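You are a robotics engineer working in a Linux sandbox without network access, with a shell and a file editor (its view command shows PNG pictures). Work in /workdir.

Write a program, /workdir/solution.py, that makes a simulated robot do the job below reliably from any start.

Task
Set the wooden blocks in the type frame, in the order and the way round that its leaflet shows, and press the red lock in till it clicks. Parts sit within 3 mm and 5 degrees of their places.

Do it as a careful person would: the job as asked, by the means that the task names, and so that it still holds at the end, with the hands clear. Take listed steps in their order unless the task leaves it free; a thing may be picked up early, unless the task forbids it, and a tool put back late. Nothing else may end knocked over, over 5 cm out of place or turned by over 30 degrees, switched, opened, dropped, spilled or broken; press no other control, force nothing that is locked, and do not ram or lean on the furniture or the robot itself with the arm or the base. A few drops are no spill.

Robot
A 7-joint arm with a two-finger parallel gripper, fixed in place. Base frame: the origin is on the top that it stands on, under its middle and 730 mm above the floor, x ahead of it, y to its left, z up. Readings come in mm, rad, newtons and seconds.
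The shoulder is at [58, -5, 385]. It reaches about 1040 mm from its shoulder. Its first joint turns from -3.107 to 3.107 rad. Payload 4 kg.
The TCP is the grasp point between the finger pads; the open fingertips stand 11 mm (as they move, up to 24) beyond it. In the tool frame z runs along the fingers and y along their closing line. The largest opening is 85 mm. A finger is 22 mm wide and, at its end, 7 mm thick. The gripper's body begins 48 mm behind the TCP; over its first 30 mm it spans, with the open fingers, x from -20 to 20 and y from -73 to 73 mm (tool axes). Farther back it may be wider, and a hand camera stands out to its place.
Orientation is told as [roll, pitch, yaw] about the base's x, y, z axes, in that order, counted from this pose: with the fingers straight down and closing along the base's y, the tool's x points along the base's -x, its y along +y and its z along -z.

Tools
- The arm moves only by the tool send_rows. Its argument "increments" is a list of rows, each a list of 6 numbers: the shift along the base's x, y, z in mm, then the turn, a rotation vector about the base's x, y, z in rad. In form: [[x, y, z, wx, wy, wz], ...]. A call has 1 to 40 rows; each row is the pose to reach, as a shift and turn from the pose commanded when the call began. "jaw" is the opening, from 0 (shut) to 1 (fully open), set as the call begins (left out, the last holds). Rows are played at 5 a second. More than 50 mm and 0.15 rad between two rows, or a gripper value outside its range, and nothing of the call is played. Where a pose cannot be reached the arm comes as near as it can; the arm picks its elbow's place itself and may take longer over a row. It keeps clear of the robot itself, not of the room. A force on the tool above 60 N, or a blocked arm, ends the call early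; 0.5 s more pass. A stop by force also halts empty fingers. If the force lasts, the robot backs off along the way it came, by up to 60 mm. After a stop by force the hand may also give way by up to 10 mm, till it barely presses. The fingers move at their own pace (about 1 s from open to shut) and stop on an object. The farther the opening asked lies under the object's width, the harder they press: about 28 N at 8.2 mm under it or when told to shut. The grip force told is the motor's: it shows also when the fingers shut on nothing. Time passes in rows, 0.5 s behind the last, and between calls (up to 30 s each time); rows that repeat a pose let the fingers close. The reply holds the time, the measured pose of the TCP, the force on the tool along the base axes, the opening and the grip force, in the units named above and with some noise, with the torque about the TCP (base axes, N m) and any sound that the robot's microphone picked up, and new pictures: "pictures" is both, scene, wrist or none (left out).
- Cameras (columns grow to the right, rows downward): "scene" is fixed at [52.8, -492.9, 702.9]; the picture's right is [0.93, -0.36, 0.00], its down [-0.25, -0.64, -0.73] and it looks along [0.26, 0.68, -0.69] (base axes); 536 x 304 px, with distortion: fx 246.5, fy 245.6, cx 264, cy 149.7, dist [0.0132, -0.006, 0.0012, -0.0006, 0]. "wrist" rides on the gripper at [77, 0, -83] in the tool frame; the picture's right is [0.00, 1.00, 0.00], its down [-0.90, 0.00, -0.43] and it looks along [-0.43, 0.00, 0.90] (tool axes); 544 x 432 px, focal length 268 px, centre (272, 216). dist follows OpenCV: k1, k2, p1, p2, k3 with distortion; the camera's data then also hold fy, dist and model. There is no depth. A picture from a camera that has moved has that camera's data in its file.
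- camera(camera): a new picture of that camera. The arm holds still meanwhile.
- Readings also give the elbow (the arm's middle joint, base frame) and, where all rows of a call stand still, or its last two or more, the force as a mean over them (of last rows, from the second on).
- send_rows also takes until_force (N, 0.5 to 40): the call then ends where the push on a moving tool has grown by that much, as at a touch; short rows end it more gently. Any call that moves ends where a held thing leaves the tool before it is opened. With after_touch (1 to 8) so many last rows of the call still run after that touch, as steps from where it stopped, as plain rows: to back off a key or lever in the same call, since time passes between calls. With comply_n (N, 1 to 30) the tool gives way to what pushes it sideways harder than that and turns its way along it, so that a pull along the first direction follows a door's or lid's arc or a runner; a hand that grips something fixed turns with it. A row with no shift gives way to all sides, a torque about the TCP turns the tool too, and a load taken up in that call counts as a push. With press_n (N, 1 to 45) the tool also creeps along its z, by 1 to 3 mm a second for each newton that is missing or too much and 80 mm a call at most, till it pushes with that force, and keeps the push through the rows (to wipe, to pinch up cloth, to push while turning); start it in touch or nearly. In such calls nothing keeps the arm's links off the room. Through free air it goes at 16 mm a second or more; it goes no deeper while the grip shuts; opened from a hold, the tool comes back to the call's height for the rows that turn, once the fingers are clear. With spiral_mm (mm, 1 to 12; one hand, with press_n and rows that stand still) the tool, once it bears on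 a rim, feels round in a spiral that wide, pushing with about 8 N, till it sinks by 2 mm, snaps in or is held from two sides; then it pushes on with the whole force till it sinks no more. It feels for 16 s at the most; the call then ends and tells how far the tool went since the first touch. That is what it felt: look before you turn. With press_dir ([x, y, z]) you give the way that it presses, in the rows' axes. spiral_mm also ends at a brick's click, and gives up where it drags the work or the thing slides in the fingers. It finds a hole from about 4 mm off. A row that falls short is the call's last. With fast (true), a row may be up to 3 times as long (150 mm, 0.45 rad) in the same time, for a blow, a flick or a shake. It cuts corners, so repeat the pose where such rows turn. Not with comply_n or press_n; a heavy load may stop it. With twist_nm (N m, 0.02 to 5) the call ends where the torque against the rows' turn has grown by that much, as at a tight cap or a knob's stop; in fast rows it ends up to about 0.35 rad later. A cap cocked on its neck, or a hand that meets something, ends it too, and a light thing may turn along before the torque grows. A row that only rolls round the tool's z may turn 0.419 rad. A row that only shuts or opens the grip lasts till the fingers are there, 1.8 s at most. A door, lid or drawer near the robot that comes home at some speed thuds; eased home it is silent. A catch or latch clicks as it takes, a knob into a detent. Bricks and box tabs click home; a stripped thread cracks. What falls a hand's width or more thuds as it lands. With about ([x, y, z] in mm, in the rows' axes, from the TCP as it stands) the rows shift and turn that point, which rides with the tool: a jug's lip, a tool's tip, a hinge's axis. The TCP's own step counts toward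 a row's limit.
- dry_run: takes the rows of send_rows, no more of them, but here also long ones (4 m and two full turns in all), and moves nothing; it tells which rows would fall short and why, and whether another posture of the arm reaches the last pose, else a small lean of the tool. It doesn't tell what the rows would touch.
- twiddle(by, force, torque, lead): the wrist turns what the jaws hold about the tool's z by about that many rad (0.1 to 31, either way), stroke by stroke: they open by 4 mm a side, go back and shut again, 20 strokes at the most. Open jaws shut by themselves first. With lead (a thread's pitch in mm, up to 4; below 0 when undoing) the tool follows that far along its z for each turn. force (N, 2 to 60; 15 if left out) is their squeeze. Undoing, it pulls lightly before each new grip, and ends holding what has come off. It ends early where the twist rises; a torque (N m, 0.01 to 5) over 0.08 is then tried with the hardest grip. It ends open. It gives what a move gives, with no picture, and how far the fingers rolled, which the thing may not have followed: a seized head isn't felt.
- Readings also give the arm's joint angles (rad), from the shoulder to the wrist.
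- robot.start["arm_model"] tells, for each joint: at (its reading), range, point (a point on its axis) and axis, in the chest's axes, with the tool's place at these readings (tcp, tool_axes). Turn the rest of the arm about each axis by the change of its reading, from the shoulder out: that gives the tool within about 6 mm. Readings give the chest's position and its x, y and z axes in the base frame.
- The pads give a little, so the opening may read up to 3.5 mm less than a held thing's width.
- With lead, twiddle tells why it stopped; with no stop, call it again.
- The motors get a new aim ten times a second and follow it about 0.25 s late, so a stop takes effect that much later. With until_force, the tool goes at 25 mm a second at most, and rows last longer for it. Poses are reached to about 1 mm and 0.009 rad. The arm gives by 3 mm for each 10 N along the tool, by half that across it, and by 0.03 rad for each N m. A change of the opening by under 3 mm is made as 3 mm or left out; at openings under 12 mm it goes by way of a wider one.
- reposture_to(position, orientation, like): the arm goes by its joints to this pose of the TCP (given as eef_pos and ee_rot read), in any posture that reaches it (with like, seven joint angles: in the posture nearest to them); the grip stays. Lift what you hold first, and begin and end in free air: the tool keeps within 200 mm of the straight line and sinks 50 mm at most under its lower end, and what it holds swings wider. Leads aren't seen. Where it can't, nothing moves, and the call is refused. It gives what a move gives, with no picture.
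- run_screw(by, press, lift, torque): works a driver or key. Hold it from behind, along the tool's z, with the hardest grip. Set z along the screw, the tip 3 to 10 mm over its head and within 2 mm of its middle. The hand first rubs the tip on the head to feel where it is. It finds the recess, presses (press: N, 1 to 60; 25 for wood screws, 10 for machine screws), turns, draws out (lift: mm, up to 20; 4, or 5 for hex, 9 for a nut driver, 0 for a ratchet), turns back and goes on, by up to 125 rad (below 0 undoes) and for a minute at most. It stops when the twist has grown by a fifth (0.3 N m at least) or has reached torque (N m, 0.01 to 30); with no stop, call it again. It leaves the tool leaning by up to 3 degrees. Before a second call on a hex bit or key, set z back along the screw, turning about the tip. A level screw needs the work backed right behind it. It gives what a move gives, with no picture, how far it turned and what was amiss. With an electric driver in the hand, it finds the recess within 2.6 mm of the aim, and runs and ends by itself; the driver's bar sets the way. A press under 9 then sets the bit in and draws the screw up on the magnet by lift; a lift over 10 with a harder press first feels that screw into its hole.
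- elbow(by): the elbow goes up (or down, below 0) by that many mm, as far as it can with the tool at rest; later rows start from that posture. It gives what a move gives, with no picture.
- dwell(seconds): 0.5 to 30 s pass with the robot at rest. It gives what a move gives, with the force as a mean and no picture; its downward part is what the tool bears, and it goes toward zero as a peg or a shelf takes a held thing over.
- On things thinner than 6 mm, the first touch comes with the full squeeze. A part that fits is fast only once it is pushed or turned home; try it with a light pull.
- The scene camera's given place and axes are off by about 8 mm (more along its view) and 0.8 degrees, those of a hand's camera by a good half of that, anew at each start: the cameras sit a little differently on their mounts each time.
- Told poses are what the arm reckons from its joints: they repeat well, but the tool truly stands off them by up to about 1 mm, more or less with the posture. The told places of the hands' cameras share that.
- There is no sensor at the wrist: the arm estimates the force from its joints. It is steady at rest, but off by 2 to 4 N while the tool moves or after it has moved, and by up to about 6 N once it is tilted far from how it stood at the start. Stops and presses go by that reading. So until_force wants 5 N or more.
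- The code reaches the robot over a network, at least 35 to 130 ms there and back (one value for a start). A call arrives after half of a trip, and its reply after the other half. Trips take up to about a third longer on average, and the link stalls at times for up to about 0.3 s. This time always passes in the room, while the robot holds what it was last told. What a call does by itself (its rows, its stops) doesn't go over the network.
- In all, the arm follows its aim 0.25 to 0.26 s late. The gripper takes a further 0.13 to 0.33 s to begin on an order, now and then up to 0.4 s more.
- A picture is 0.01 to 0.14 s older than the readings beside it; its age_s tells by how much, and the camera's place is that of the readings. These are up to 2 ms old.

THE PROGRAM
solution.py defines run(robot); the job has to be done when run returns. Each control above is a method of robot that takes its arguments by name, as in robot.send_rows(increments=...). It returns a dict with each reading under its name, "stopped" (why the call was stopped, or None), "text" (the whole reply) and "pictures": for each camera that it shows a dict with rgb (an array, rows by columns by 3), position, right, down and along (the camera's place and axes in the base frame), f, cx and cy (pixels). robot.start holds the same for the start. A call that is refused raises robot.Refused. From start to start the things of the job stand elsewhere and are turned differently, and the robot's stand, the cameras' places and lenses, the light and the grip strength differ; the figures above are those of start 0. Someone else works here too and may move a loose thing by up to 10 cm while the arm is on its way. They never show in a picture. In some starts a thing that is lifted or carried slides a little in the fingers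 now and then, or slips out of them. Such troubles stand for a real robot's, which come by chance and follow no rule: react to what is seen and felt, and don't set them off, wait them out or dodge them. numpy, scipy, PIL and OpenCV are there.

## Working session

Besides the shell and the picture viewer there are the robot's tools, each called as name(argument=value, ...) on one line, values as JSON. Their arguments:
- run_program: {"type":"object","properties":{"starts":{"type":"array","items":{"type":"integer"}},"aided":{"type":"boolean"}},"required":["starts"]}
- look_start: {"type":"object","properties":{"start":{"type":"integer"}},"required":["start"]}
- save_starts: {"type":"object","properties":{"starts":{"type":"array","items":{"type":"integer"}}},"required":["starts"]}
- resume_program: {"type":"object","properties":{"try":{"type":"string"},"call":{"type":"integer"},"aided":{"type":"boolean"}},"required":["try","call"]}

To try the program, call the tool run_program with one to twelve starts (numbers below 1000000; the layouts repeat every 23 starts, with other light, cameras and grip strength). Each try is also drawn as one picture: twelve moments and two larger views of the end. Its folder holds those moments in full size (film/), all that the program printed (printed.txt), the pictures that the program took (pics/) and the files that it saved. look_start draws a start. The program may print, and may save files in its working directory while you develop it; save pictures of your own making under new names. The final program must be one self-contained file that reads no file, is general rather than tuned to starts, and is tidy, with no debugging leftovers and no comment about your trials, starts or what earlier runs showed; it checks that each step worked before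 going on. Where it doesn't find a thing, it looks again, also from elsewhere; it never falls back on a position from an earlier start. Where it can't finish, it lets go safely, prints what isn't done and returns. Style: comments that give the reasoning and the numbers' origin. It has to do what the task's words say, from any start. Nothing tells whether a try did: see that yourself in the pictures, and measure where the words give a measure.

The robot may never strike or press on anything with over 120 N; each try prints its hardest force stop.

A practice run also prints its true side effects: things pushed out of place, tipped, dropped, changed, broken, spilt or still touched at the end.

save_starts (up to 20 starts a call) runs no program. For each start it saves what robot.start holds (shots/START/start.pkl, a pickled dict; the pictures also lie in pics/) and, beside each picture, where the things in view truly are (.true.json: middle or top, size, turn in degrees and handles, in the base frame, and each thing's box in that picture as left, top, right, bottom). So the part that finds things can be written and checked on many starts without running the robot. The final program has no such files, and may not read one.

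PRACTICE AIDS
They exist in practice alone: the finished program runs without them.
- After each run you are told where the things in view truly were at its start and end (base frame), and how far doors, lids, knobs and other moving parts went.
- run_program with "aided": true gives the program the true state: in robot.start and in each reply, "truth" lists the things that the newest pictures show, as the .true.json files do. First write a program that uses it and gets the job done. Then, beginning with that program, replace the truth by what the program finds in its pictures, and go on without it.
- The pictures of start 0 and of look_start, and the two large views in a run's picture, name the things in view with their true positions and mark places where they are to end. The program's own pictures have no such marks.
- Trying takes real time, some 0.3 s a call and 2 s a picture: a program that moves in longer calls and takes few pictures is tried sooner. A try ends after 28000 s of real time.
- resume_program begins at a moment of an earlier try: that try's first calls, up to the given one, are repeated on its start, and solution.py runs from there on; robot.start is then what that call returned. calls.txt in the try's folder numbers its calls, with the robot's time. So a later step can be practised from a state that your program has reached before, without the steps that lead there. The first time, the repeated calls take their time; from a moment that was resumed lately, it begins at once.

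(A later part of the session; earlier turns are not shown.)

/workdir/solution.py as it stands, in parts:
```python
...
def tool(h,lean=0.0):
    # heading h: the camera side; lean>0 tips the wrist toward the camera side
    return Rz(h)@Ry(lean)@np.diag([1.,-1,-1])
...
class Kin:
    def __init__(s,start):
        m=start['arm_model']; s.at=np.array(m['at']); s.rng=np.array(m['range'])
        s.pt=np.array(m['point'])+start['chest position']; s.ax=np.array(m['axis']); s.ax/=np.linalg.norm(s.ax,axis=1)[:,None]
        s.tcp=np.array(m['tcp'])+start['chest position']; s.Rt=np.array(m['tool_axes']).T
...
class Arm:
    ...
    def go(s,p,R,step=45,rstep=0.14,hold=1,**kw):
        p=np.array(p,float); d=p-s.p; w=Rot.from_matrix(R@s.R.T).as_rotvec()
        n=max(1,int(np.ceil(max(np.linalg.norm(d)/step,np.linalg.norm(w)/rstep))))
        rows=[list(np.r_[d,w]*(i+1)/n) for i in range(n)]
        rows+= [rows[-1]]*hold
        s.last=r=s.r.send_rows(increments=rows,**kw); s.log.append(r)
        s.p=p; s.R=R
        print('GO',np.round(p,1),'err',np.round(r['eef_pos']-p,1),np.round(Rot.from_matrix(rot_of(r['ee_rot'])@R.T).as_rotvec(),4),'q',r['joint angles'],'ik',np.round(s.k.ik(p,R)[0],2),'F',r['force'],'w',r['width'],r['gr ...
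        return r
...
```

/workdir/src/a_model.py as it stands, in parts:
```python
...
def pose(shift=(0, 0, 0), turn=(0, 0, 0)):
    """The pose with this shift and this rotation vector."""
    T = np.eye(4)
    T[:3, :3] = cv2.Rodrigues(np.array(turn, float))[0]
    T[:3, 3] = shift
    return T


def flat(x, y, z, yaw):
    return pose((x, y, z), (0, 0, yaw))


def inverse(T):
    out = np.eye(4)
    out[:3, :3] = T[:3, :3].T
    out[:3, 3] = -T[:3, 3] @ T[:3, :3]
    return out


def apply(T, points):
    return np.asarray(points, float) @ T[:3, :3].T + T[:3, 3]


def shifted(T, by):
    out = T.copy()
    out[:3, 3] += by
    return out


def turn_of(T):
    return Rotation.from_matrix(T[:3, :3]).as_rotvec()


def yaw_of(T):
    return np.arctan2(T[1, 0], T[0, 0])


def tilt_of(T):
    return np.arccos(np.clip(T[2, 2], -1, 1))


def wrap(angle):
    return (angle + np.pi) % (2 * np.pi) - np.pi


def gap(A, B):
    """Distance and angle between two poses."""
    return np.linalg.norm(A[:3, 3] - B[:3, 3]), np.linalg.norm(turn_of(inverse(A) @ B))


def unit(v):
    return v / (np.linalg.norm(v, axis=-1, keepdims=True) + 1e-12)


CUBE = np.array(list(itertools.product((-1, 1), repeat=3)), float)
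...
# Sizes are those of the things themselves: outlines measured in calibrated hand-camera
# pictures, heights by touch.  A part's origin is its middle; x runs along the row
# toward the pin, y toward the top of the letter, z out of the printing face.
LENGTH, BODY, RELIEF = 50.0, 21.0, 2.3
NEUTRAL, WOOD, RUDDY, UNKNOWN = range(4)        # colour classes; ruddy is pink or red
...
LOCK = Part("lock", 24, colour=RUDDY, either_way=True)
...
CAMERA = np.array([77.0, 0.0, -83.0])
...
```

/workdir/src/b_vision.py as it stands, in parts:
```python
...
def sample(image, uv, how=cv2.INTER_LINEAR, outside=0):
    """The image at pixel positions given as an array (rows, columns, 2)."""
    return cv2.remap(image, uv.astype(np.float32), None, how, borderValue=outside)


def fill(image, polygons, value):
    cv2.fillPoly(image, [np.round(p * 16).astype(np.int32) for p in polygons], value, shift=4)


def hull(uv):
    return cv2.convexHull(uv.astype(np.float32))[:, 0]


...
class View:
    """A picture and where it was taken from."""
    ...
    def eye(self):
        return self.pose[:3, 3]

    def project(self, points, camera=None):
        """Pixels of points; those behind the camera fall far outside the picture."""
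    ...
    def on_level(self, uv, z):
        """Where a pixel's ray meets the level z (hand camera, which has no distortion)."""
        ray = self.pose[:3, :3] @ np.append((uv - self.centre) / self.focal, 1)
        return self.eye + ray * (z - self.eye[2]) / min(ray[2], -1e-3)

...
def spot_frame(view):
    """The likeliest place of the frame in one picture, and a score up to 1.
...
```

View /workdir/tmp/a.png

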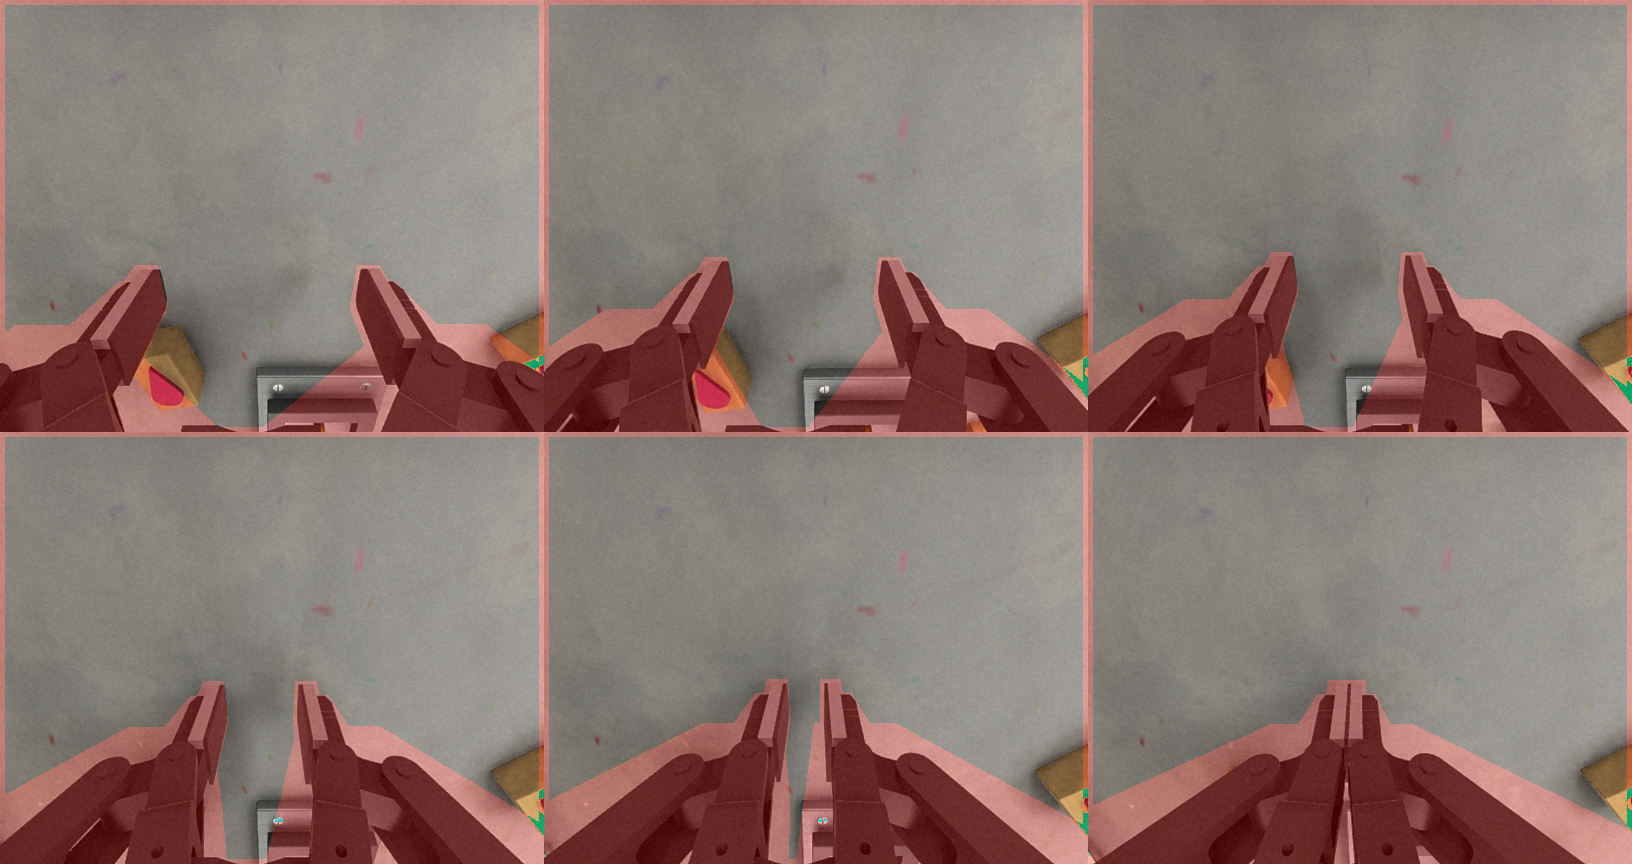

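```bash
cd /workdir/src; cat > c_parts.py <<'EOF'

# ---------------------------------------------------------------- finding the parts

class Patch:
    """A square of a view's colour classes round a point, against which parts are matched."""

    PITCH = 1.2     # mm to a patch pixel: a letter's 7.5 mm stroke is six pixels wide
    BORDER = 3      # pixels of bare ground expected round a part

    def __init__(self, view, classes, point, radius):
        self.view = view
        depth = max(40.0, (point - view.eye) @ view.pose[:3, 2])
        self.zoom = depth / view.focal[0] / self.PITCH
        n = int(radius / self.PITCH)
        self.corner = view.project(point) - n / self.zoom
        grid = np.dstack(np.meshgrid(np.arange(2 * n), np.arange(2 * n))) / self.zoom + self.corner
        self.planes = sample(self.split(classes), grid)

    @staticmethod
    def split(classes):
        return np.eye(4, 3, dtype=np.float32)[classes]

    def match(self, part, T, slide, hidden_below=0.0):
        """Slide the part's likeness by up to that many mm; gives the best agreement and its pose."""
        def pixels(points):
            return (self.view.project(points) - self.corner) * self.zoom

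        corners = apply(T, part.corners)
        outline = hull(pixels(corners))
        low = np.floor(outline.min(axis=0)).astype(int) - self.BORDER
        size = np.ceil(outline.max(axis=0)).astype(int) + self.BORDER + 1 - low
        n = int(slide / self.PITCH)
        first = np.maximum(low - n, 0)
        window = self.planes[first[1]:max(0, low[1] + size[1] + n),
                             first[0]:max(0, low[0] + size[0] + n)]
        if window.shape[0] < size[1] or window.shape[1] < size[0]:
            return 0.0, T
        drawn = np.full(size[::-1], UNKNOWN, np.uint8)
        cv2.polylines(drawn, [np.round((outline - low) * 16).astype(np.int32)], True, NEUTRAL,
                      2 * self.BORDER - 1, shift=4)
        fill(drawn, [outline - low], UNKNOWN)
        corners[:, 2] = np.maximum(corners[:, 2], hidden_below)
        fill(drawn, [hull(pixels(corners)) - low], part.colour)
        if part.glyph and apply(inverse(T), self.view.eye)[2] > BODY / 2:
            for height in (0, RELIEF):
                fill(drawn, [pixels(apply(T, g + height * Z)) - low for g in part.glyph], part.ink)
        expected = (drawn != UNKNOWN).astype(np.float32)
        agree = cv2.matchTemplate(window, self.split(drawn), cv2.TM_CCORR)
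        seen = cv2.matchTemplate(window.sum(axis=2), expected, cv2.TM_CCORR)
        # A part may be hidden by a third at no loss.
        score = agree / np.maximum(seen, 0.67 * expected.sum())
        row, column = np.unravel_index(score.argmax(), score.shape)
        by = (first + (column, row) - low) / self.zoom
        middle = self.view.on_level(self.view.project(T[:3, 3]) + by, T[2, 3])
        return float(score[row, column]), shifted(T, middle - T[:3, 3])

    def climb(self, part, T, free, hidden_below=0.0):
        """Improve a match by turning the part about the vertical; if free, by tilt and height too."""
        best = self.match(part, T, 8, hidden_below)
        for size in (1.0, 0.5, 0.25):
            for _ in range(6):
                start = best
                for sign, change in itertools.product((size, -size), range(4 if free else 1)):
                    T = best[1].copy()
                    if change < 3:
                        T[:3, :3] = pose(turn=0.2 * sign * (Z, X, Y)[change])[:3, :3] @ T[:3, :3]
                    else:
                        T[:3, 3] += 10 * sign * unit(self.view.eye - T[:3, 3])
                    tried = self.match(part, T, 5, hidden_below)
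                    if tried[0] > best[0] + 0.001:
                        best = tried
                if best is start:
                    break
        return best


def without(view, known):
    """The view's classes, with the parts at these poses blanked out."""
    classes = view.classes.copy()
    for part, T in known.items():
        fill(classes, [hull(view.project(apply(T, CUBE * (part.half + (0.7, 0.7, 1.5)))))], UNKNOWN)
    return classes


def blobs(view, classes):
    """Coloured patches no smaller than half the smallest block, as (outline from above, ruddy share)."""
    coloured = ((classes == WOOD) | (classes == RUDDY)).astype(np.uint8)
    joined = cv2.morphologyEx(coloured, cv2.MORPH_CLOSE, np.ones((3, 3), np.uint8))
    count, labels = cv2.connectedComponents(cv2.morphologyEx(joined, cv2.MORPH_OPEN, np.ones((2, 2))))
    for label in range(1, count):
        rows, columns = np.nonzero(labels == label)
        if len(rows) < 40:
            continue
        outline = np.array([view.on_level(uv, BODY / 2) for uv in hull(np.c_[columns, rows])])
        if cv2.contourArea(outline[:, :2].astype(np.float32)) > 450:
            yield outline, np.mean(classes[rows, columns] == RUDDY)


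def could_be(part, ruddy):
    """Whether a blob with this share of pink or red can hold the part."""
    if part is LOCK:
        return ruddy > 0.25
    return ruddy < 0.8 and (part.ink != RUDDY or ruddy > 0.02)

EOF
cat > d_arm.py <<'EOF'

# ---------------------------------------------------------------- the arm

DOWN = np.diag([1.0, -1.0, -1.0, 1.0])          # fingers down, camera toward +x
TOLD_ZERO = np.diag([-1.0, 1.0, -1.0])          # the tool's axes at roll, pitch and yaw 0


def hand_pose(point, heading, lean=0.0):
    """The tool at a point, its camera toward heading, its wrist leaning toward the camera."""
    return flat(*point, heading) @ pose(turn=lean * Y) @ DOWN


class Arm:
    """Moves the tool and keeps the readings."""

    def __init__(self, robot):
        self.robot = robot
        self.read(robot.start)
        self.aim = self.tool.copy()             # the commanded pose, from which rows count
        self.mount = np.eye(4)
        # The camera's told place and the tool's differ by a steady shift of a millimetre or so.
        self.offset = robot.start["pictures"]["wrist"]["position"] - apply(self.tool, CAMERA)
        model = robot.start["arm_model"]
        joints = np.array(model["point"]) + robot.start["chest position"]
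        self.shoulder = np.append(joints[0, :2], joints[1, 2])
        self.upper, self.fore = np.linalg.norm(np.diff(joints[[1, 3, 5]], axis=0), axis=1)
        self.hand = np.linalg.norm(np.subtract(model["tcp"], model["point"][5]))
        self.bend_limit, self.wrist_limit = model["range"][3][1], model["range"][5][1]

    def read(self, reply):
        self.reply = reply
        self.tool = pose(reply["eef_pos"])
        self.tool[:3, :3] = Rotation.from_euler("xyz", reply["ee_rot"]).as_matrix() @ TOLD_ZERO
        self.opening = reply["width"]

    def look(self):
        """A new picture of the hand camera."""
        picture = dict(self.robot.camera(camera="wrist")["pictures"]["wrist"])
        picture["position"] = picture["position"] - self.offset
        return View(picture, self.mount, self.tool, self.opening)

    def follow(self, poses, **options):
        """Play the poses as rows.  True if the last was reached with nothing in the way."""
        for first in range(0, len(poses), 40):
            part = poses[first:first + 40]
            rows = [[*(T[:3, 3] - self.aim[:3, 3]), *turn_of(T @ inverse(self.aim))] for T in part]
            self.read(self.robot.send_rows(increments=np.array(rows).tolist(), **options))
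            if self.reply["stopped"] or "out of reach" in self.reply["text"]:
                self.aim = self.tool.copy()
                return False
            # Readings scatter by half a millimetre round the commanded pose; leaning a
            # little toward them removes what a stop has left wrong in the belief.
            self.aim = blend(part[-1], self.tool, 0.25)
        return True

    def straight(self, goal, step=30.0, **options):
        """Go there along a line, by step mm a row (five rows a second)."""
        distance, angle = gap(self.aim, goal)
        n = int(max(distance / step, angle / 0.1)) + 1
        return self.follow([blend(self.aim, goal, (i + 1) / n) for i in range(n)], **options)

    def grip(self, opening):
        """Open or shut the fingers; the single row lasts till they are there."""
        self.follow([self.aim], jaw=float(np.clip(opening / 85, 0, 1)))

    def polar(self, T):
        """A tool pose as bearing, radius and height about the first joint, roll and tilt.

        The roll is the camera's heading counted from outward, close to the last joint's angle.
        """
        x, y = T[:2, 3] - self.shoulder[:2]
        upright = T @ DOWN
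        tilt = unit(np.cross(Z, upright[:3, 2])) * tilt_of(upright)
        heading = yaw_of(pose(turn=-tilt) @ upright)
        bearing = np.arctan2(y, x)
        return np.array([bearing, np.hypot(x, y), T[2, 3], wrap(heading - bearing),
                         *apply(pose(turn=-heading * Z), tilt)[:2]])

    def from_polar(self, p):
        point = self.shoulder[:2] + p[1] * np.array([np.cos(p[0]), np.sin(p[0])])
        return flat(*point, p[2], p[0] + p[3]) @ pose(turn=(p[4], p[5], 0)) @ DOWN

    def here(self):
        """The polar form of the present pose, with the roll on the side where the wrist is."""
        p = self.polar(self.aim)
        if abs(p[3]) > 2.6 and p[3] * self.reply["joint angles"][6] < 0:
            p[3] -= np.sign(p[3]) * 2 * np.pi
        return p

    def sweep(self, stations, step):
        """Rows through polar stations: they go round the base and never across the wrist's stop."""
        poses = []
        for a, b in zip(stations, stations[1:]):
            d = b - a
            length = np.linalg.norm((d[0] * max(a[1], b[1]), d[1], d[2]))
            n = int(max(length / step, np.linalg.norm((d[0] + d[3], d[4], d[5])) / 0.13)) + 1
            poses += [self.from_polar(a + d * (i + 1) / n) for i in range(n)]
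        return poses

    def slack(self, T):
        """How far the elbow and the wrist's bend stay from their stops at this tool pose."""
        way = T[:3, 3] - self.hand * T[:3, 2] - self.shoulder
        d = np.linalg.norm(way)
        bend = np.arccos(np.clip((d * d - self.upper ** 2 - self.fore ** 2)
                                 / (2 * self.upper * self.fore), -1, 1))
        sag = np.arctan2(self.upper * np.sin(bend), self.fore + self.upper * np.cos(bend))
        forearm = apply(pose(turn=sag * unit(np.cross(Z, way))), unit(way))
        wrist = np.arccos(np.clip(forearm @ T[:3, 2], -1, 1))
        # Near full stretch (a bend under 0.3) the arm has little say over its tool.
        return min(self.bend_limit - bend, bend - 0.3, self.wrist_limit - wrist)

    def reaches(self, T):
        # Beyond a roll of 2.5 the arm swings its elbow far out to spare the last joint.
        return self.slack(T) > 0.03 and abs(self.polar(T)[3]) < 2.5


def blend(A, B, share):
    """The pose that share of the way from A to B."""
    T = pose(turn=share * turn_of(B @ inverse(A))) @ A
    T[:3, 3] = A[:3, 3] + share * (B[:3, 3] - A[:3, 3])
    return T

EOF
cd /workdir; cat > shim.py <<'EOF'

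# ---- development shim (not part of the final program)
import pickle as _pk, traceback as _tb
class _Spy:
    def __init__(s, r): s._r=r; s.start=r.start; s.Refused=r.Refused; s.log=[('start',{},r.start)]
    def __getattr__(s, n):
        f=getattr(s._r,n)
        def g(**k):
            out=f(**k); s.log.append((n,k,out))
            extra=[l for l in out['text'].split('\n') if l.split(':')[0] not in ('clock','eef_pos','ee_rot','force','mean force','wrist_torque','width','grasp_force','joint angles','elbow','chest position','chest axes',"joints allow a turn about the tool's z of")]
            if n=='send_rows': print('   #%d t=%.0f'%(len(s.log)-1,out['clock']),len(k['increments']),{a:b for a,b in k.items() if a!='increments'},out['eef_pos'],'F',out['force'],'w',out['width'],[e[:110] for e in extra])
            return out
        return g
_run=run
def run(robot):
    spy=_Spy(robot)
    try: _run(spy)
    except Exception: _tb.print_exc(); print(_tb.format_exc())
    finally: _pk.dump(spy.log,open('log.pkl','wb'))
EOF
cat src/a_model.py src/b_vision.py src/c_parts.py src/d_arm.py > solution.py; cat >> solution.py <<'EOF'
def run(robot):
    arm=Arm(robot)
    st=robot.start
    sc,T=max([spot_frame(View(st['pictures']['scene'])),spot_frame(View(st['pictures']['wrist'],tool=arm.tool,opening=arm.opening))],key=lambda s:s[0])
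    p=arm.polar(hand_pose(T[:3,3],0)); a=arm.here(); up=a.copy(); up[2]=max(a[2],370)
    over=up.copy(); over[0]=p[0]; over[1]=max(p[1],330)
    def st(z,roll,lean=0): return np.array([over[0],over[1],z,roll,0,lean])
    s=np.sign(a[3])
    arm.follow(arm.sweep([a,up,over,st(370,1.8*s,-0.15)],45)); arm.look()
    for q in (st(370,0,-0.15),st(370,-1.8*s,-0.15),st(170,-1.8*s),st(170,0),st(170,1.8*s)):
        arm.follow(arm.sweep([arm.here(),q],45)); arm.look()
EOF
cat shim.py >> solution.py
```

```text
(no output)
```

run_program(starts=[0,1,2,3,4,5,6,7,8,9,10,11], aided=true)

```text
start 0: the program ran to its end; ended at 24 s after 12 calls; force stops 0; side effects: none; picture: runs/007_start0/film.png
truly, at the start (base frame, mm): drop block middle [492.0, 72.0, 12.0], turned 168.0 degrees; letter t block middle [320.0, 199.0, 12.0], turned -72.0 degrees; letter n block middle [662.0, 216.0, 12.0], turned -72.0 degrees; letter i block middle [174.0, -27.0, 12.0], turned 149.0 degrees; letter r block middle [612.0, 288.0, 12.0], turned -18.0 degrees; letter p block middle [302.0, -189.0, 12.0], turned -27.0 degrees; leaf block middle [342.0, -25.0, 12.0], turned -105.0 degrees; red lock middle [396.0, 66.0, 10.0], turned -51.0 degrees; blue ink middle [120.0, -283.0, 14.0], turned 65.0 degrees; green tape middle [46.0, -230.0, 10.0], turned 45.0 degrees
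truly, at the end (base frame, mm): drop block middle [492.0, 72.0, 12.0], turned 168.0 degrees; letter t block middle [320.0, 199.0, 12.0], turned -72.0 degrees; letter n block middle [662.0, 216.0, 12.0], turned -72.0 degrees; letter i block middle [174.0, -27.0, 12.0], turned 149.0 degrees; letter r block middle [612.0, 288.0, 12.0], turned -18.0 degrees; letter p block middle [302.0, -189.0, 12.0], turned -27.0 degrees; leaf block middle [342.0, -25.0, 12.0], turned -105.0 degrees; red lock middle [396.0, 66.0, 10.0], turned -51.0 degrees; type leaflet middle [230.0, 339.0, 133.0], turned 56.0 degrees
   #1 t=7 17 {} [374.5, 99.1, 370.3] F [1.0, -2.2, -0.6] w 85.3 []
   #3 t=11 14 {} [374.7, 98.4, 369.9] F [-0.9, -1.7, 1.0] w 85.3 []
   #5 t=15 14 {} [374.8, 99.2, 370.3] F [0.3, 0.6, 2.7] w 85.3 []
   #7 t=16 5 {} [374.9, 99.3, 169.7] F [0.1, -2.0, 2.6] w 85.3 []
   #9 t=20 14 {} [375.0, 99.0, 170.4] F [-0.6, -1.3, 2.1] w 85.3 []
   #11 t=24 14 {} [374.5, 100.0, 170.3] F [0.3, -0.7, 2.6] w 85.3 []

start 1: the program ran to its end; ended at 21 s after 12 calls; force stops 0; side effects: none; picture: runs/007_start1/film.png
truly, at the start (base frame, mm): drop block middle [390.0, 298.0, 12.0], turned -31.0 degrees; letter t block middle [460.0, 83.0, 12.0], turned -42.0 degrees; letter n block middle [462.0, -28.0, 12.0], turned -131.0 degrees; letter i block middle [173.0, -25.0, 12.0], turned 20.0 degrees; letter r block middle [354.0, -3.0, 12.0], turned -61.0 degrees; letter p block middle [236.0, -176.0, 12.0], turned -96.0 degrees; leaf block middle [567.0, 137.0, 12.0], turned -3.0 degrees; red lock middle [285.0, -60.0, 10.0], turned 49.0 degrees; scrap tray middle [651.0, 417.0, 13.0], turned 45.0 degrees; type leaflet middle [163.0, 408.0, 133.0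], turned 41.0 degrees
truly, at the end (base frame, mm): drop block middle [390.0, 298.0, 12.0], turned -31.0 degrees; letter t block middle [460.0, 83.0, 12.0], turned -42.0 degrees; letter n block middle [462.0, -28.0, 12.0], turned -131.0 degrees; letter i block middle [173.0, -25.0, 12.0], turned 20.0 degrees; letter r block middle [354.0, -3.0, 12.0], turned -61.0 degrees; letter p block middle [236.0, -176.0, 12.0], turned -96.0 degrees; leaf block middle [567.0, 137.0, 12.0], turned -3.0 degrees; red lock middle [285.0, -60.0, 10.0], turned 49.0 degrees; type leaflet middle [163.0, 408.0, 133.0], turned 41.0 degrees
   #1 t=5 13 {} [377.8, 89.9, 370.0] F [1.1, -0.5, 1.8] w 85.3 []
   #3 t=8 14 {} [377.1, 90.1, 369.7] F [-0.6, -1.3, -1.3] w 85.3 []
   #5 t=12 14 {} [377.6, 90.6, 370.3] F [0.2, -1.3, 0.9] w 85.3 []
   #7 t=14 5 {} [377.1, 89.9, 169.4] F [-0.4, 0.5, 0.0] w 85.3 []
   #9 t=17 14 {} [377.4, 89.8, 170.3] F [1.0, -0.3, 0.7] w 85.3 []
   #11 t=20 14 {} [377.1, 90.0, 170.2] F [0.2, -1.4, 1.2] w 85.3 []

start 2: the program ran to its end; ended at 20 s after 12 calls; force stops 0; side effects: none; picture: runs/007_start2/film.png
truly, at the start (base frame, mm): drop block middle [644.0, -277.0, 12.0], turned -115.0 degrees; letter t block middle [478.0, -304.0, 12.0], turned -136.0 degrees; letter n block middle [241.0, -295.0, 12.0], turned -161.0 degrees; letter i block middle [396.0, -290.0, 12.0], turned 86.0 degrees; letter r block middle [631.0, -166.0, 12.0], turned -147.0 degrees; letter p block middle [297.0, -95.0, 12.0], turned 126.0 degrees; leaf block middle [184.0, -376.0, 12.0], turned 139.0 degrees; red lock middle [546.0, -103.0, 10.0], turned 27.0 degrees; blue ink middle [-65.0, -335.0, 14.0], turned 20.0 degrees; pink ink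 middle [-155.0, -355.0, 14.0], turned 20.0 degrees; green tape middle [-80.0, -245.0, 10.0], turned 0.0 degrees
truly, at the end (base frame, mm): drop block middle [644.0, -277.0, 12.0], turned -115.0 degrees; letter t block middle [478.0, -304.0, 12.0], turned -136.0 degrees; letter n block middle [241.0, -295.0, 12.0], turned -161.0 degrees; letter i block middle [396.0, -290.0, 12.0], turned 86.0 degrees; letter r block middle [631.0, -166.0, 12.0], turned -147.0 degrees; letter p block middle [297.0, -95.0, 12.0], turned 126.0 degrees; leaf block middle [184.0, -376.0, 12.0], turned 139.0 degrees; red lock middle [546.0, -103.0, 10.0], turned 27.0 degrees; type leaflet middle [432.0, 70.0, 133.0], turned -4.0 degrees; blue ink middle [-65.0, -335.0, 14.0], turned 20.0 degrees
   #1 t=5 13 {} [342.5, -232.8, 370.2] F [0.9, -1.7, 0.5] w 85.2 []
   #3 t=8 14 {} [342.1, -232.6, 369.5] F [1.8, -1.7, -1.0] w 85.2 []
   #5 t=12 14 {} [342.6, -232.5, 370.1] F [2.6, -3.0, -1.0] w 85.2 []
   #7 t=13 5 {} [342.8, -232.8, 169.8] F [3.0, -1.6, 0.8] w 85.2 []
   #9 t=17 14 {} [342.3, -231.8, 170.5] F [2.2, -1.1, -0.6] w 85.2 []
   #11 t=20 14 {} [343.0, -232.2, 169.5] F [0.3, -2.3, -0.4] w 85.2 []

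start 3: the program ran to its end; ended at 19 s after 12 calls; force stops 0; side effects: none; picture: runs/007_start3/film.png
truly, at the start (base frame, mm): drop block middle [358.0, 434.0, 12.0], turned -107.0 degrees; letter t block middle [93.0, 319.0, 12.0], turned 85.0 degrees; letter n block middle [183.0, 452.0, 12.0], turned 132.0 degrees; letter i block middle [585.0, 315.0, 12.0], turned -43.0 degrees; letter r block middle [468.0, 182.0, 12.0], turned -139.0 degrees; letter p block middle [571.0, 477.0, 12.0], turned -126.0 degrees; leaf block middle [475.0, 484.0, 12.0], turned 122.0 degrees; red lock middle [282.0, 404.0, 10.0], turned 67.0 degrees; scrap tray middle [-105.0, 315.0, 13.0], turned 180.0 degrees
truly, at the end (base frame, mm): drop block middle [358.0, 434.0, 12.0], turned -107.0 degrees; letter t block middle [93.0, 319.0, 12.0], turned 85.0 degrees; letter n block middle [183.0, 452.0, 12.0], turned 132.0 degrees; letter i block middle [585.0, 315.0, 12.0], turned -43.0 degrees; letter r block middle [468.0, 182.0, 12.0], turned -139.0 degrees; letter p block middle [571.0, 477.0, 12.0], turned -126.0 degrees; leaf block middle [475.0, 484.0, 12.0], turned 122.0 degrees; red lock middle [282.0, 404.0, 10.0], turned 67.0 degrees; type leaflet middle [454.0, 16.0, 133.0], turned -175.0 degrees
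   #1 t=3 12 {} [54.0, 456.9, 328.9] F [0.6, -0.3, -0.9] w 85.1 ['stops so far: 1', "stopped in row 1: the arm was blocked (arm near the robot's body); the commanded pose is now the measured one"]
   #3 t=7 18 {} [320.0, 312.2, 370.1] F [-0.6, 1.9, -0.5] w 85.1 ['stops so far: 1']
   #5 t=10 14 {} [320.2, 312.7, 370.0] F [0.2, 0.6, 1.5] w 85.1 ['the forearm leant on something, up to 9 N', 'stops so far: 2', "stopped in row 12: the arm was blocked (arm near the robot's body); the commanded pose is now the measured one"]
   #7 t=12 5 {} [320.3, 311.8, 170.0] F [0.6, 0.2, 1.0] w 85.1 ['stops so far: 2']
   #9 t=15 14 {} [319.8, 312.2, 169.9] F [-0.5, 0.5, 0.7] w 85.1 ['stops so far: 2']
   #11 t=19 14 {} [319.7, 312.7, 170.6] F [-1.1, 1.3, 1.7] w 85.1 ['stops so far: 2']

start 4: the program ran to its end; ended at 22 s after 12 calls; force stops 0; side effects: none; picture: runs/007_start4/film.png
truly, at the start (base frame, mm): drop block middle [599.0, 73.0, 12.0], turned 82.0 degrees; letter t block middle [556.0, 180.0, 12.0], turned 65.0 degrees; letter n block middle [356.0, 156.0, 12.0], turned -51.0 degrees; letter i block middle [247.0, -68.0, 12.0], turned -114.0 degrees; letter r block middle [473.0, 319.0, 12.0], turned 94.0 degrees; letter p block middle [477.0, 67.0, 12.0], turned -84.0 degrees; leaf block middle [461.0, -85.0, 12.0], turned 142.0 degrees; red lock middle [592.0, 243.0, 10.0], turned -140.0 degrees; type leaflet middle [252.0, 314.0, 133.0], turned 48.0 degrees; scrap tray middle [686.0, 382.0, 13.0], turned 45.0 degrees
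truly, at the end (base frame, mm): drop block middle [599.0, 73.0, 12.0], turned 82.0 degrees; letter t block middle [556.0, 180.0, 12.0], turned 65.0 degrees; letter n block middle [356.0, 156.0, 12.0], turned -51.0 degrees; letter i block middle [247.0, -68.0, 12.0], turned -114.0 degrees; letter r block middle [473.0, 319.0, 12.0], turned 94.0 degrees; letter p block middle [477.0, 67.0, 12.0], turned -84.0 degrees; leaf block middle [461.0, -85.0, 12.0], turned 142.0 degrees; red lock middle [592.0, 243.0, 10.0], turned -140.0 degrees; type leaflet middle [252.0, 314.0, 133.0], turned 48.0 degrees
   #1 t=5 13 {} [384.0, 61.5, 370.0] F [0.4, 0.3, -1.1] w 85.1 []
   #3 t=9 14 {} [384.7, 61.8, 370.8] F [0.1, 0.9, -0.3] w 85.1 []
   #5 t=13 14 {} [384.6, 61.8, 369.4] F [0.5, 0.4, 0.3] w 85.1 []
   #7 t=14 5 {} [384.3, 62.2, 170.0] F [1.3, 0.4, -0.7] w 85.1 []
   #9 t=18 14 {} [384.2, 61.9, 170.4] F [-0.4, -0.3, 1.4] w 85.1 []
   #11 t=22 14 {} [384.4, 61.7, 169.7] F [-0.6, -1.8, 0.8] w 85.1 []

start 5: the program ran to its end; ended at 20 s after 12 calls; force stops 0; side effects: none; picture: runs/007_start5/film.png
truly, at the start (base frame, mm): drop block middle [703.0, 283.0, 12.0], turned -144.0 degrees; letter t block middle [390.0, 351.0, 12.0], turned -73.0 degrees; letter n block middle [426.0, 98.0, 12.0], turned -47.0 degrees; letter i block middle [197.0, 95.0, 12.0], turned -102.0 degrees; letter r block middle [582.0, 105.0, 12.0], turned -136.0 degrees; letter p block middle [505.0, 90.0, 12.0], turned 47.0 degrees; leaf block middle [247.0, 184.0, 12.0], turned -111.0 degrees; red lock middle [619.0, 347.0, 10.0], turned -138.0 degrees; type leaflet middle [204.0, 465.0, 133.0], turned 40.0 degrees
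truly, at the end (base frame, mm): drop block middle [703.0, 283.0, 12.0], turned -144.0 degrees; letter t block middle [390.0, 351.0, 12.0], turned -73.0 degrees; letter n block middle [426.0, 98.0, 12.0], turned -47.0 degrees; letter i block middle [197.0, 95.0, 12.0], turned -102.0 degrees; letter r block middle [582.0, 105.0, 12.0], turned -136.0 degrees; letter p block middle [505.0, 90.0, 12.0], turned 47.0 degrees; leaf block middle [247.0, 184.0, 12.0], turned -111.0 degrees; red lock middle [619.0, 347.0, 10.0], turned -138.0 degrees; type leaflet middle [204.0, 465.0, 133.0], turned 40.0 degrees
   #1 t=5 12 {} [370.1, 114.4, 370.3] F [1.3, 1.6, 0.3] w 85.2 []
   #3 t=8 14 {} [369.5, 115.5, 369.7] F [2.3, -0.2, 0.9] w 85.2 []
   #5 t=12 14 {} [369.1, 115.1, 370.1] F [0.4, -0.8, 1.7] w 85.2 []
   #7 t=13 5 {} [369.1, 114.5, 170.2] F [1.3, 0.0, 0.5] w 85.2 []
   #9 t=17 14 {} [369.7, 115.1, 169.5] F [0.1, 1.1, 0.4] w 85.2 []
   #11 t=20 14 {} [369.6, 115.2, 169.7] F [1.6, 2.2, 0.0] w 85.2 []

start 6: the program ran to its end; ended at 20 s after 12 calls; force stops 0; side effects: none; picture: runs/007_start6/film.png
truly, at the start (base frame, mm): drop block middle [192.0, 439.0, 12.0], turned 78.0 degrees; letter t block middle [375.0, 413.0, 12.0], turned -157.0 degrees; letter n block middle [367.0, 570.0, 12.0], turned -162.0 degrees; letter i block middle [331.0, 91.0, 12.0], turned -66.0 degrees; letter r block middle [113.0, 393.0, 12.0], turned -158.0 degrees; letter p block middle [188.0, 94.0, 12.0], turned 74.0 degrees; leaf block middle [420.0, 269.0, 12.0], turned 155.0 degrees; red lock middle [456.0, 543.0, 10.0], turned 144.0 degrees
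truly, at the end (base frame, mm): drop block middle [192.0, 439.0, 12.0], turned 78.0 degrees; letter t block middle [375.0, 413.0, 12.0], turned -157.0 degrees; letter n block middle [367.0, 570.0, 12.0], turned -162.0 degrees; letter i block middle [331.0, 91.0, 12.0], turned -66.0 degrees; letter r block middle [113.0, 393.0, 12.0], turned -158.0 degrees; letter p block middle [188.0, 94.0, 12.0], turned 74.0 degrees; leaf block middle [420.0, 269.0, 12.0], turned 155.0 degrees; red lock middle [456.0, 543.0, 10.0], turned 144.0 degrees
   #1 t=4 9 {} [255.4, 304.9, 369.9] F [0.8, -0.3, 0.4] w 85.1 []
   #3 t=8 14 {} [255.4, 305.3, 369.7] F [0.7, -1.4, 0.0] w 85.1 []
   #5 t=11 14 {} [254.6, 304.8, 370.1] F [0.9, -0.2, 1.4] w 85.1 []
   #7 t=13 5 {} [255.1, 305.2, 170.7] F [1.0, -0.2, 1.8] w 85.1 []
   #9 t=16 14 {} [254.9, 304.7, 170.3] F [1.2, -0.4, 0.5] w 85.1 []
   #11 t=20 14 {} [254.1, 305.1, 169.5] F [1.5, -0.2, 2.2] w 85.1 []

start 7: the program ran to its end; ended at 23 s after 12 calls; force stops 0; side effects: none; picture: runs/007_start7/film.png
truly, at the start (base frame, mm): drop block middle [581.0, 2.0, 12.0], turned -48.0 degrees; letter t block middle [471.0, 472.0, 12.0], turned -149.0 degrees; letter n block middle [720.0, 144.0, 12.0], turned 150.0 degrees; letter i block middle [261.0, -56.0, 12.0], turned -60.0 degrees; letter r block middle [570.0, 78.0, 12.0], turned -50.0 degrees; letter p block middle [179.0, -17.0, 12.0], turned -141.0 degrees; leaf block middle [431.0, -51.0, 12.0], turned -176.0 degrees; red lock middle [580.0, 299.0, 10.0], turned 120.0 degrees; blue ink middle [191.0, -283.0, 14.0], turned 65.0 degrees
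truly, at the end (base frame, mm): drop block middle [581.0, 2.0, 12.0], turned -48.0 degrees; letter t block middle [471.0, 472.0, 12.0], turned -149.0 degrees; letter n block middle [720.0, 144.0, 12.0], turned 150.0 degrees; letter i block middle [261.0, -56.0, 12.0], turned -60.0 degrees; letter r block middle [570.0, 78.0, 12.0], turned -50.0 degrees; letter p block middle [179.0, -17.0, 12.0], turned -141.0 degrees; red lock middle [580.0, 299.0, 10.0], turned 120.0 degrees; type leaflet middle [309.0, 233.0, 133.0], turned 46.0 degrees
   #1 t=6 19 {} [402.2, 113.1, 370.3] F [-1.4, 0.2, 3.3] w 85.1 []
   #3 t=10 14 {} [402.3, 112.5, 369.8] F [-1.3, -0.1, 2.0] w 85.1 []
   #5 t=13 14 {} [402.0, 113.8, 369.4] F [-2.1, 1.0, 1.3] w 85.1 []
   #7 t=15 5 {} [402.3, 113.4, 170.2] F [-2.5, -1.1, 1.5] w 85.1 []
   #9 t=19 14 {} [402.1, 113.4, 170.3] F [-0.5, 0.1, 1.3] w 85.1 []
   #11 t=23 14 {} [401.7, 112.6, 170.5] F [-2.9, -0.7, 2.3] w 85.1 []

start 8: the program ran to its end; ended at 21 s after 12 calls; force stops 0; side effects: none; picture: runs/007_start8/film.png
truly, at the start (base frame, mm): drop block middle [285.0, 439.0, 12.0], turned -92.0 degrees; letter t block middle [34.0, 499.0, 12.0], turned -88.0 degrees; letter n block middle [200.0, 477.0, 12.0], turned -55.0 degrees; letter i block middle [291.0, 193.0, 12.0], turned -54.0 degrees; letter r block middle [484.0, 181.0, 12.0], turned 16.0 degrees; letter p block middle [589.0, 481.0, 12.0], turned -115.0 degrees; leaf block middle [386.0, 422.0, 12.0], turned 18.0 degrees; red lock middle [95.0, 276.0, 10.0], turned 81.0 degrees; type leaflet middle [466.0, 35.0, 133.0], turned 180.0 degrees; green tape middle [780.0, 345.0, 10.0], turned 180.0 degrees; blue ink middle [765.0, 435.0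, 14.0], turned -160.0 degrees
truly, at the end (base frame, mm): drop block middle [285.0, 439.0, 12.0], turned -92.0 degrees; letter t block middle [34.0, 499.0, 12.0], turned -88.0 degrees; letter n block middle [200.0, 477.0, 12.0], turned -55.0 degrees; letter i block middle [291.0, 193.0, 12.0], turned -54.0 degrees; letter r block middle [484.0, 181.0, 12.0], turned 16.0 degrees; letter p block middle [589.0, 481.0, 12.0], turned -115.0 degrees; leaf block middle [386.0, 422.0, 12.0], turned 18.0 degrees; red lock middle [95.0, 276.0, 10.0], turned 81.0 degrees; type leaflet middle [466.0, 35.0, 133.0], turned 180.0 degrees
   #1 t=5 14 {} [334.2, 320.0, 369.8] F [-0.8, 1.2, -0.7] w 85.1 []
   #3 t=8 14 {} [335.0, 320.1, 370.6] F [-2.3, 0.4, -0.4] w 85.1 []
   #5 t=12 14 {} [334.6, 320.0, 369.6] F [-1.4, 0.2, -1.3] w 85.1 []
   #7 t=14 5 {} [335.1, 319.2, 169.5] F [-1.4, 0.1, -0.1] w 85.1 []
   #9 t=17 14 {} [335.5, 320.1, 170.3] F [-0.2, 0.8, -0.7] w 85.1 []
   #11 t=21 14 {} [335.0, 319.8, 169.8] F [-1.0, 0.7, 0.3] w 85.1 []

start 9: the program ran to its end; ended at 20 s after 12 calls; force stops 0; side effects: none; picture: runs/007_start9/film.png
truly, at the start (base frame, mm): drop block middle [218.0, 402.0, 12.0], turned 94.0 degrees; letter t block middle [79.0, 436.0, 12.0], turned 164.0 degrees; letter n block middle [416.0, 405.0, 12.0], turned 171.0 degrees; letter i block middle [306.0, 435.0, 12.0], turned 118.0 degrees; letter r block middle [303.0, 198.0, 12.0], turned 100.0 degrees; letter p block middle [380.0, 197.0, 12.0], turned 22.0 degrees; leaf block middle [634.0, 419.0, 12.0], turned -72.0 degrees; red lock middle [197.0, 461.0, 10.0], turned -84.0 degrees; type leaflet middle [450.0, 31.0, 133.0], turned 174.0 degrees
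truly, at the end (base frame, mm): drop block middle [218.0, 402.0, 12.0], turned 94.0 degrees; letter t block middle [79.0, 436.0, 12.0], turned 164.0 degrees; letter n block middle [416.0, 405.0, 12.0], turned 171.0 degrees; letter i block middle [306.0, 435.0, 12.0], turned 118.0 degrees; letter r block middle [303.0, 198.0, 12.0], turned 100.0 degrees; letter p block middle [380.0, 197.0, 12.0], turned 22.0 degrees; leaf block middle [634.0, 419.0, 12.0], turned -72.0 degrees; red lock middle [197.0, 461.0, 10.0], turned -84.0 degrees; type leaflet middle [450.0, 31.0, 133.0], turned 174.0 degrees
   #1 t=4 9 {} [322.5, 322.6, 369.9] F [0.1, -0.8, -0.2] w 85.0 []
   #3 t=8 14 {} [322.0, 322.9, 370.3] F [0.7, -0.7, 1.4] w 85.0 []
   #5 t=11 14 {} [322.3, 322.7, 369.3] F [0.2, 0.5, -0.1] w 85.0 []
   #7 t=13 5 {} [322.7, 322.1, 169.9] F [0.7, 0.5, 1.3] w 85.0 []
   #9 t=16 14 {} [321.9, 322.2, 170.1] F [1.5, -0.2, -1.2] w 85.0 []
   #11 t=20 14 {} [322.3, 322.3, 170.3] F [-0.1, -1.2, 0.0] w 85.0 []

start 10: the program ran to its end; ended at 23 s after 12 calls; force stops 0; side effects: none; picture: runs/007_start10/film.png
truly, at the start (base frame, mm): drop block middle [634.0, 129.0, 12.0], turned -165.0 degrees; letter t block middle [512.0, 91.0, 12.0], turned -89.0 degrees; letter n block middle [556.0, 14.0, 12.0], turned 10.0 degrees; letter i block middle [179.0, 81.0, 12.0], turned -79.0 degrees; letter r block middle [509.0, 367.0, 12.0], turned -65.0 degrees; letter p block middle [414.0, -50.0, 12.0], turned 21.0 degrees; leaf block middle [446.0, 13.0, 12.0], turned -135.0 degrees; red lock middle [303.0, 169.0, 10.0], turned -174.0 degrees; type leaflet middle [224.0, 316.0, 133.0], turned 54.0 degrees
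truly, at the end (base frame, mm): drop block middle [634.0, 129.0, 12.0], turned -165.0 degrees; letter t block middle [512.0, 91.0, 12.0], turned -89.0 degrees; letter n block middle [556.0, 14.0, 12.0], turned 10.0 degrees; letter i block middle [179.0, 81.0, 12.0], turned -79.0 degrees; letter r block middle [509.0, 367.0, 12.0], turned -65.0 degrees; letter p block middle [414.0, -50.0, 12.0], turned 21.0 degrees; leaf block middle [446.0, 13.0, 12.0], turned -135.0 degrees; red lock middle [303.0, 169.0, 10.0], turned -174.0 degrees; type leaflet middle [224.0, 316.0, 133.0], turned 54.0 degrees
   #1 t=7 14 {} [386.7, 44.4, 370.7] F [-0.3, -0.4, 2.1] w 85.2 []
   #3 t=11 14 {} [387.0, 44.7, 370.2] F [-0.1, -0.7, 0.5] w 85.2 []
   #5 t=14 14 {} [387.3, 44.8, 370.2] F [-0.7, -0.5, 1.6] w 85.2 []
   #7 t=16 5 {} [385.9, 44.2, 169.4] F [-1.4, 0.8, 2.5] w 85.2 []
   #9 t=20 14 {} [387.5, 44.7, 169.6] F [-0.9, -0.1, 2.8] w 85.2 []
   #11 t=23 14 {} [387.3, 44.4, 170.1] F [-1.0, -0.4, 1.2] w 85.2 []

start 11: the program ran to its end; ended at 24 s after 12 calls; force stops 0; side effects: none; picture: runs/007_start11/film.png
truly, at the start (base frame, mm): drop block middle [595.0, 392.0, 12.0], turned 25.0 degrees; letter t block middle [707.0, 275.0, 12.0], turned 66.0 degrees; letter n block middle [561.0, 12.0, 12.0], turned -89.0 degrees; letter i block middle [289.0, 151.0, 12.0], turned 33.0 degrees; letter r block middle [602.0, 232.0, 12.0], turned 116.0 degrees; letter p block middle [391.0, -157.0, 12.0], turned 120.0 degrees; leaf block middle [452.0, -43.0, 12.0], turned -36.0 degrees; red lock middle [591.0, 87.0, 10.0], turned 175.0 degrees
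truly, at the end (base frame, mm): drop block middle [595.0, 392.0, 12.0], turned 25.0 degrees; letter t block middle [707.0, 275.0, 12.0], turned 66.0 degrees; letter n block middle [561.0, 12.0, 12.0], turned -89.0 degrees; letter i block middle [289.0, 151.0, 12.0], turned 33.0 degrees; letter r block middle [602.0, 232.0, 12.0], turned 116.0 degrees; letter p block middle [391.0, -157.0, 12.0], turned 120.0 degrees; leaf block middle [452.0, -43.0, 12.0], turned -36.0 degrees; red lock middle [591.0, 87.0, 10.0], turned 175.0 degrees; type leaflet middle [276.0, 388.0, 133.0], turned 39.0 degrees
   #1 t=8 18 {} [392.4, 106.6, 369.8] F [-1.5, 0.4, -0.1] w 85.3 []
   #3 t=12 14 {} [393.0, 105.3, 369.8] F [0.2, -0.5, -0.5] w 85.3 []
   #5 t=15 14 {} [392.3, 106.4, 370.5] F [-0.1, 0.8, -0.5] w 85.3 []
   #7 t=17 5 {} [392.2, 105.1, 170.0] F [-0.9, 0.1, 0.3] w 85.3 []
   #9 t=20 14 {} [392.8, 106.4, 170.3] F [0.3, 0.5, 0.0] w 85.3 []
   #11 t=24 14 {} [391.8, 106.2, 170.1] F [0.1, -0.8, -1.4] w 85.3 []
```

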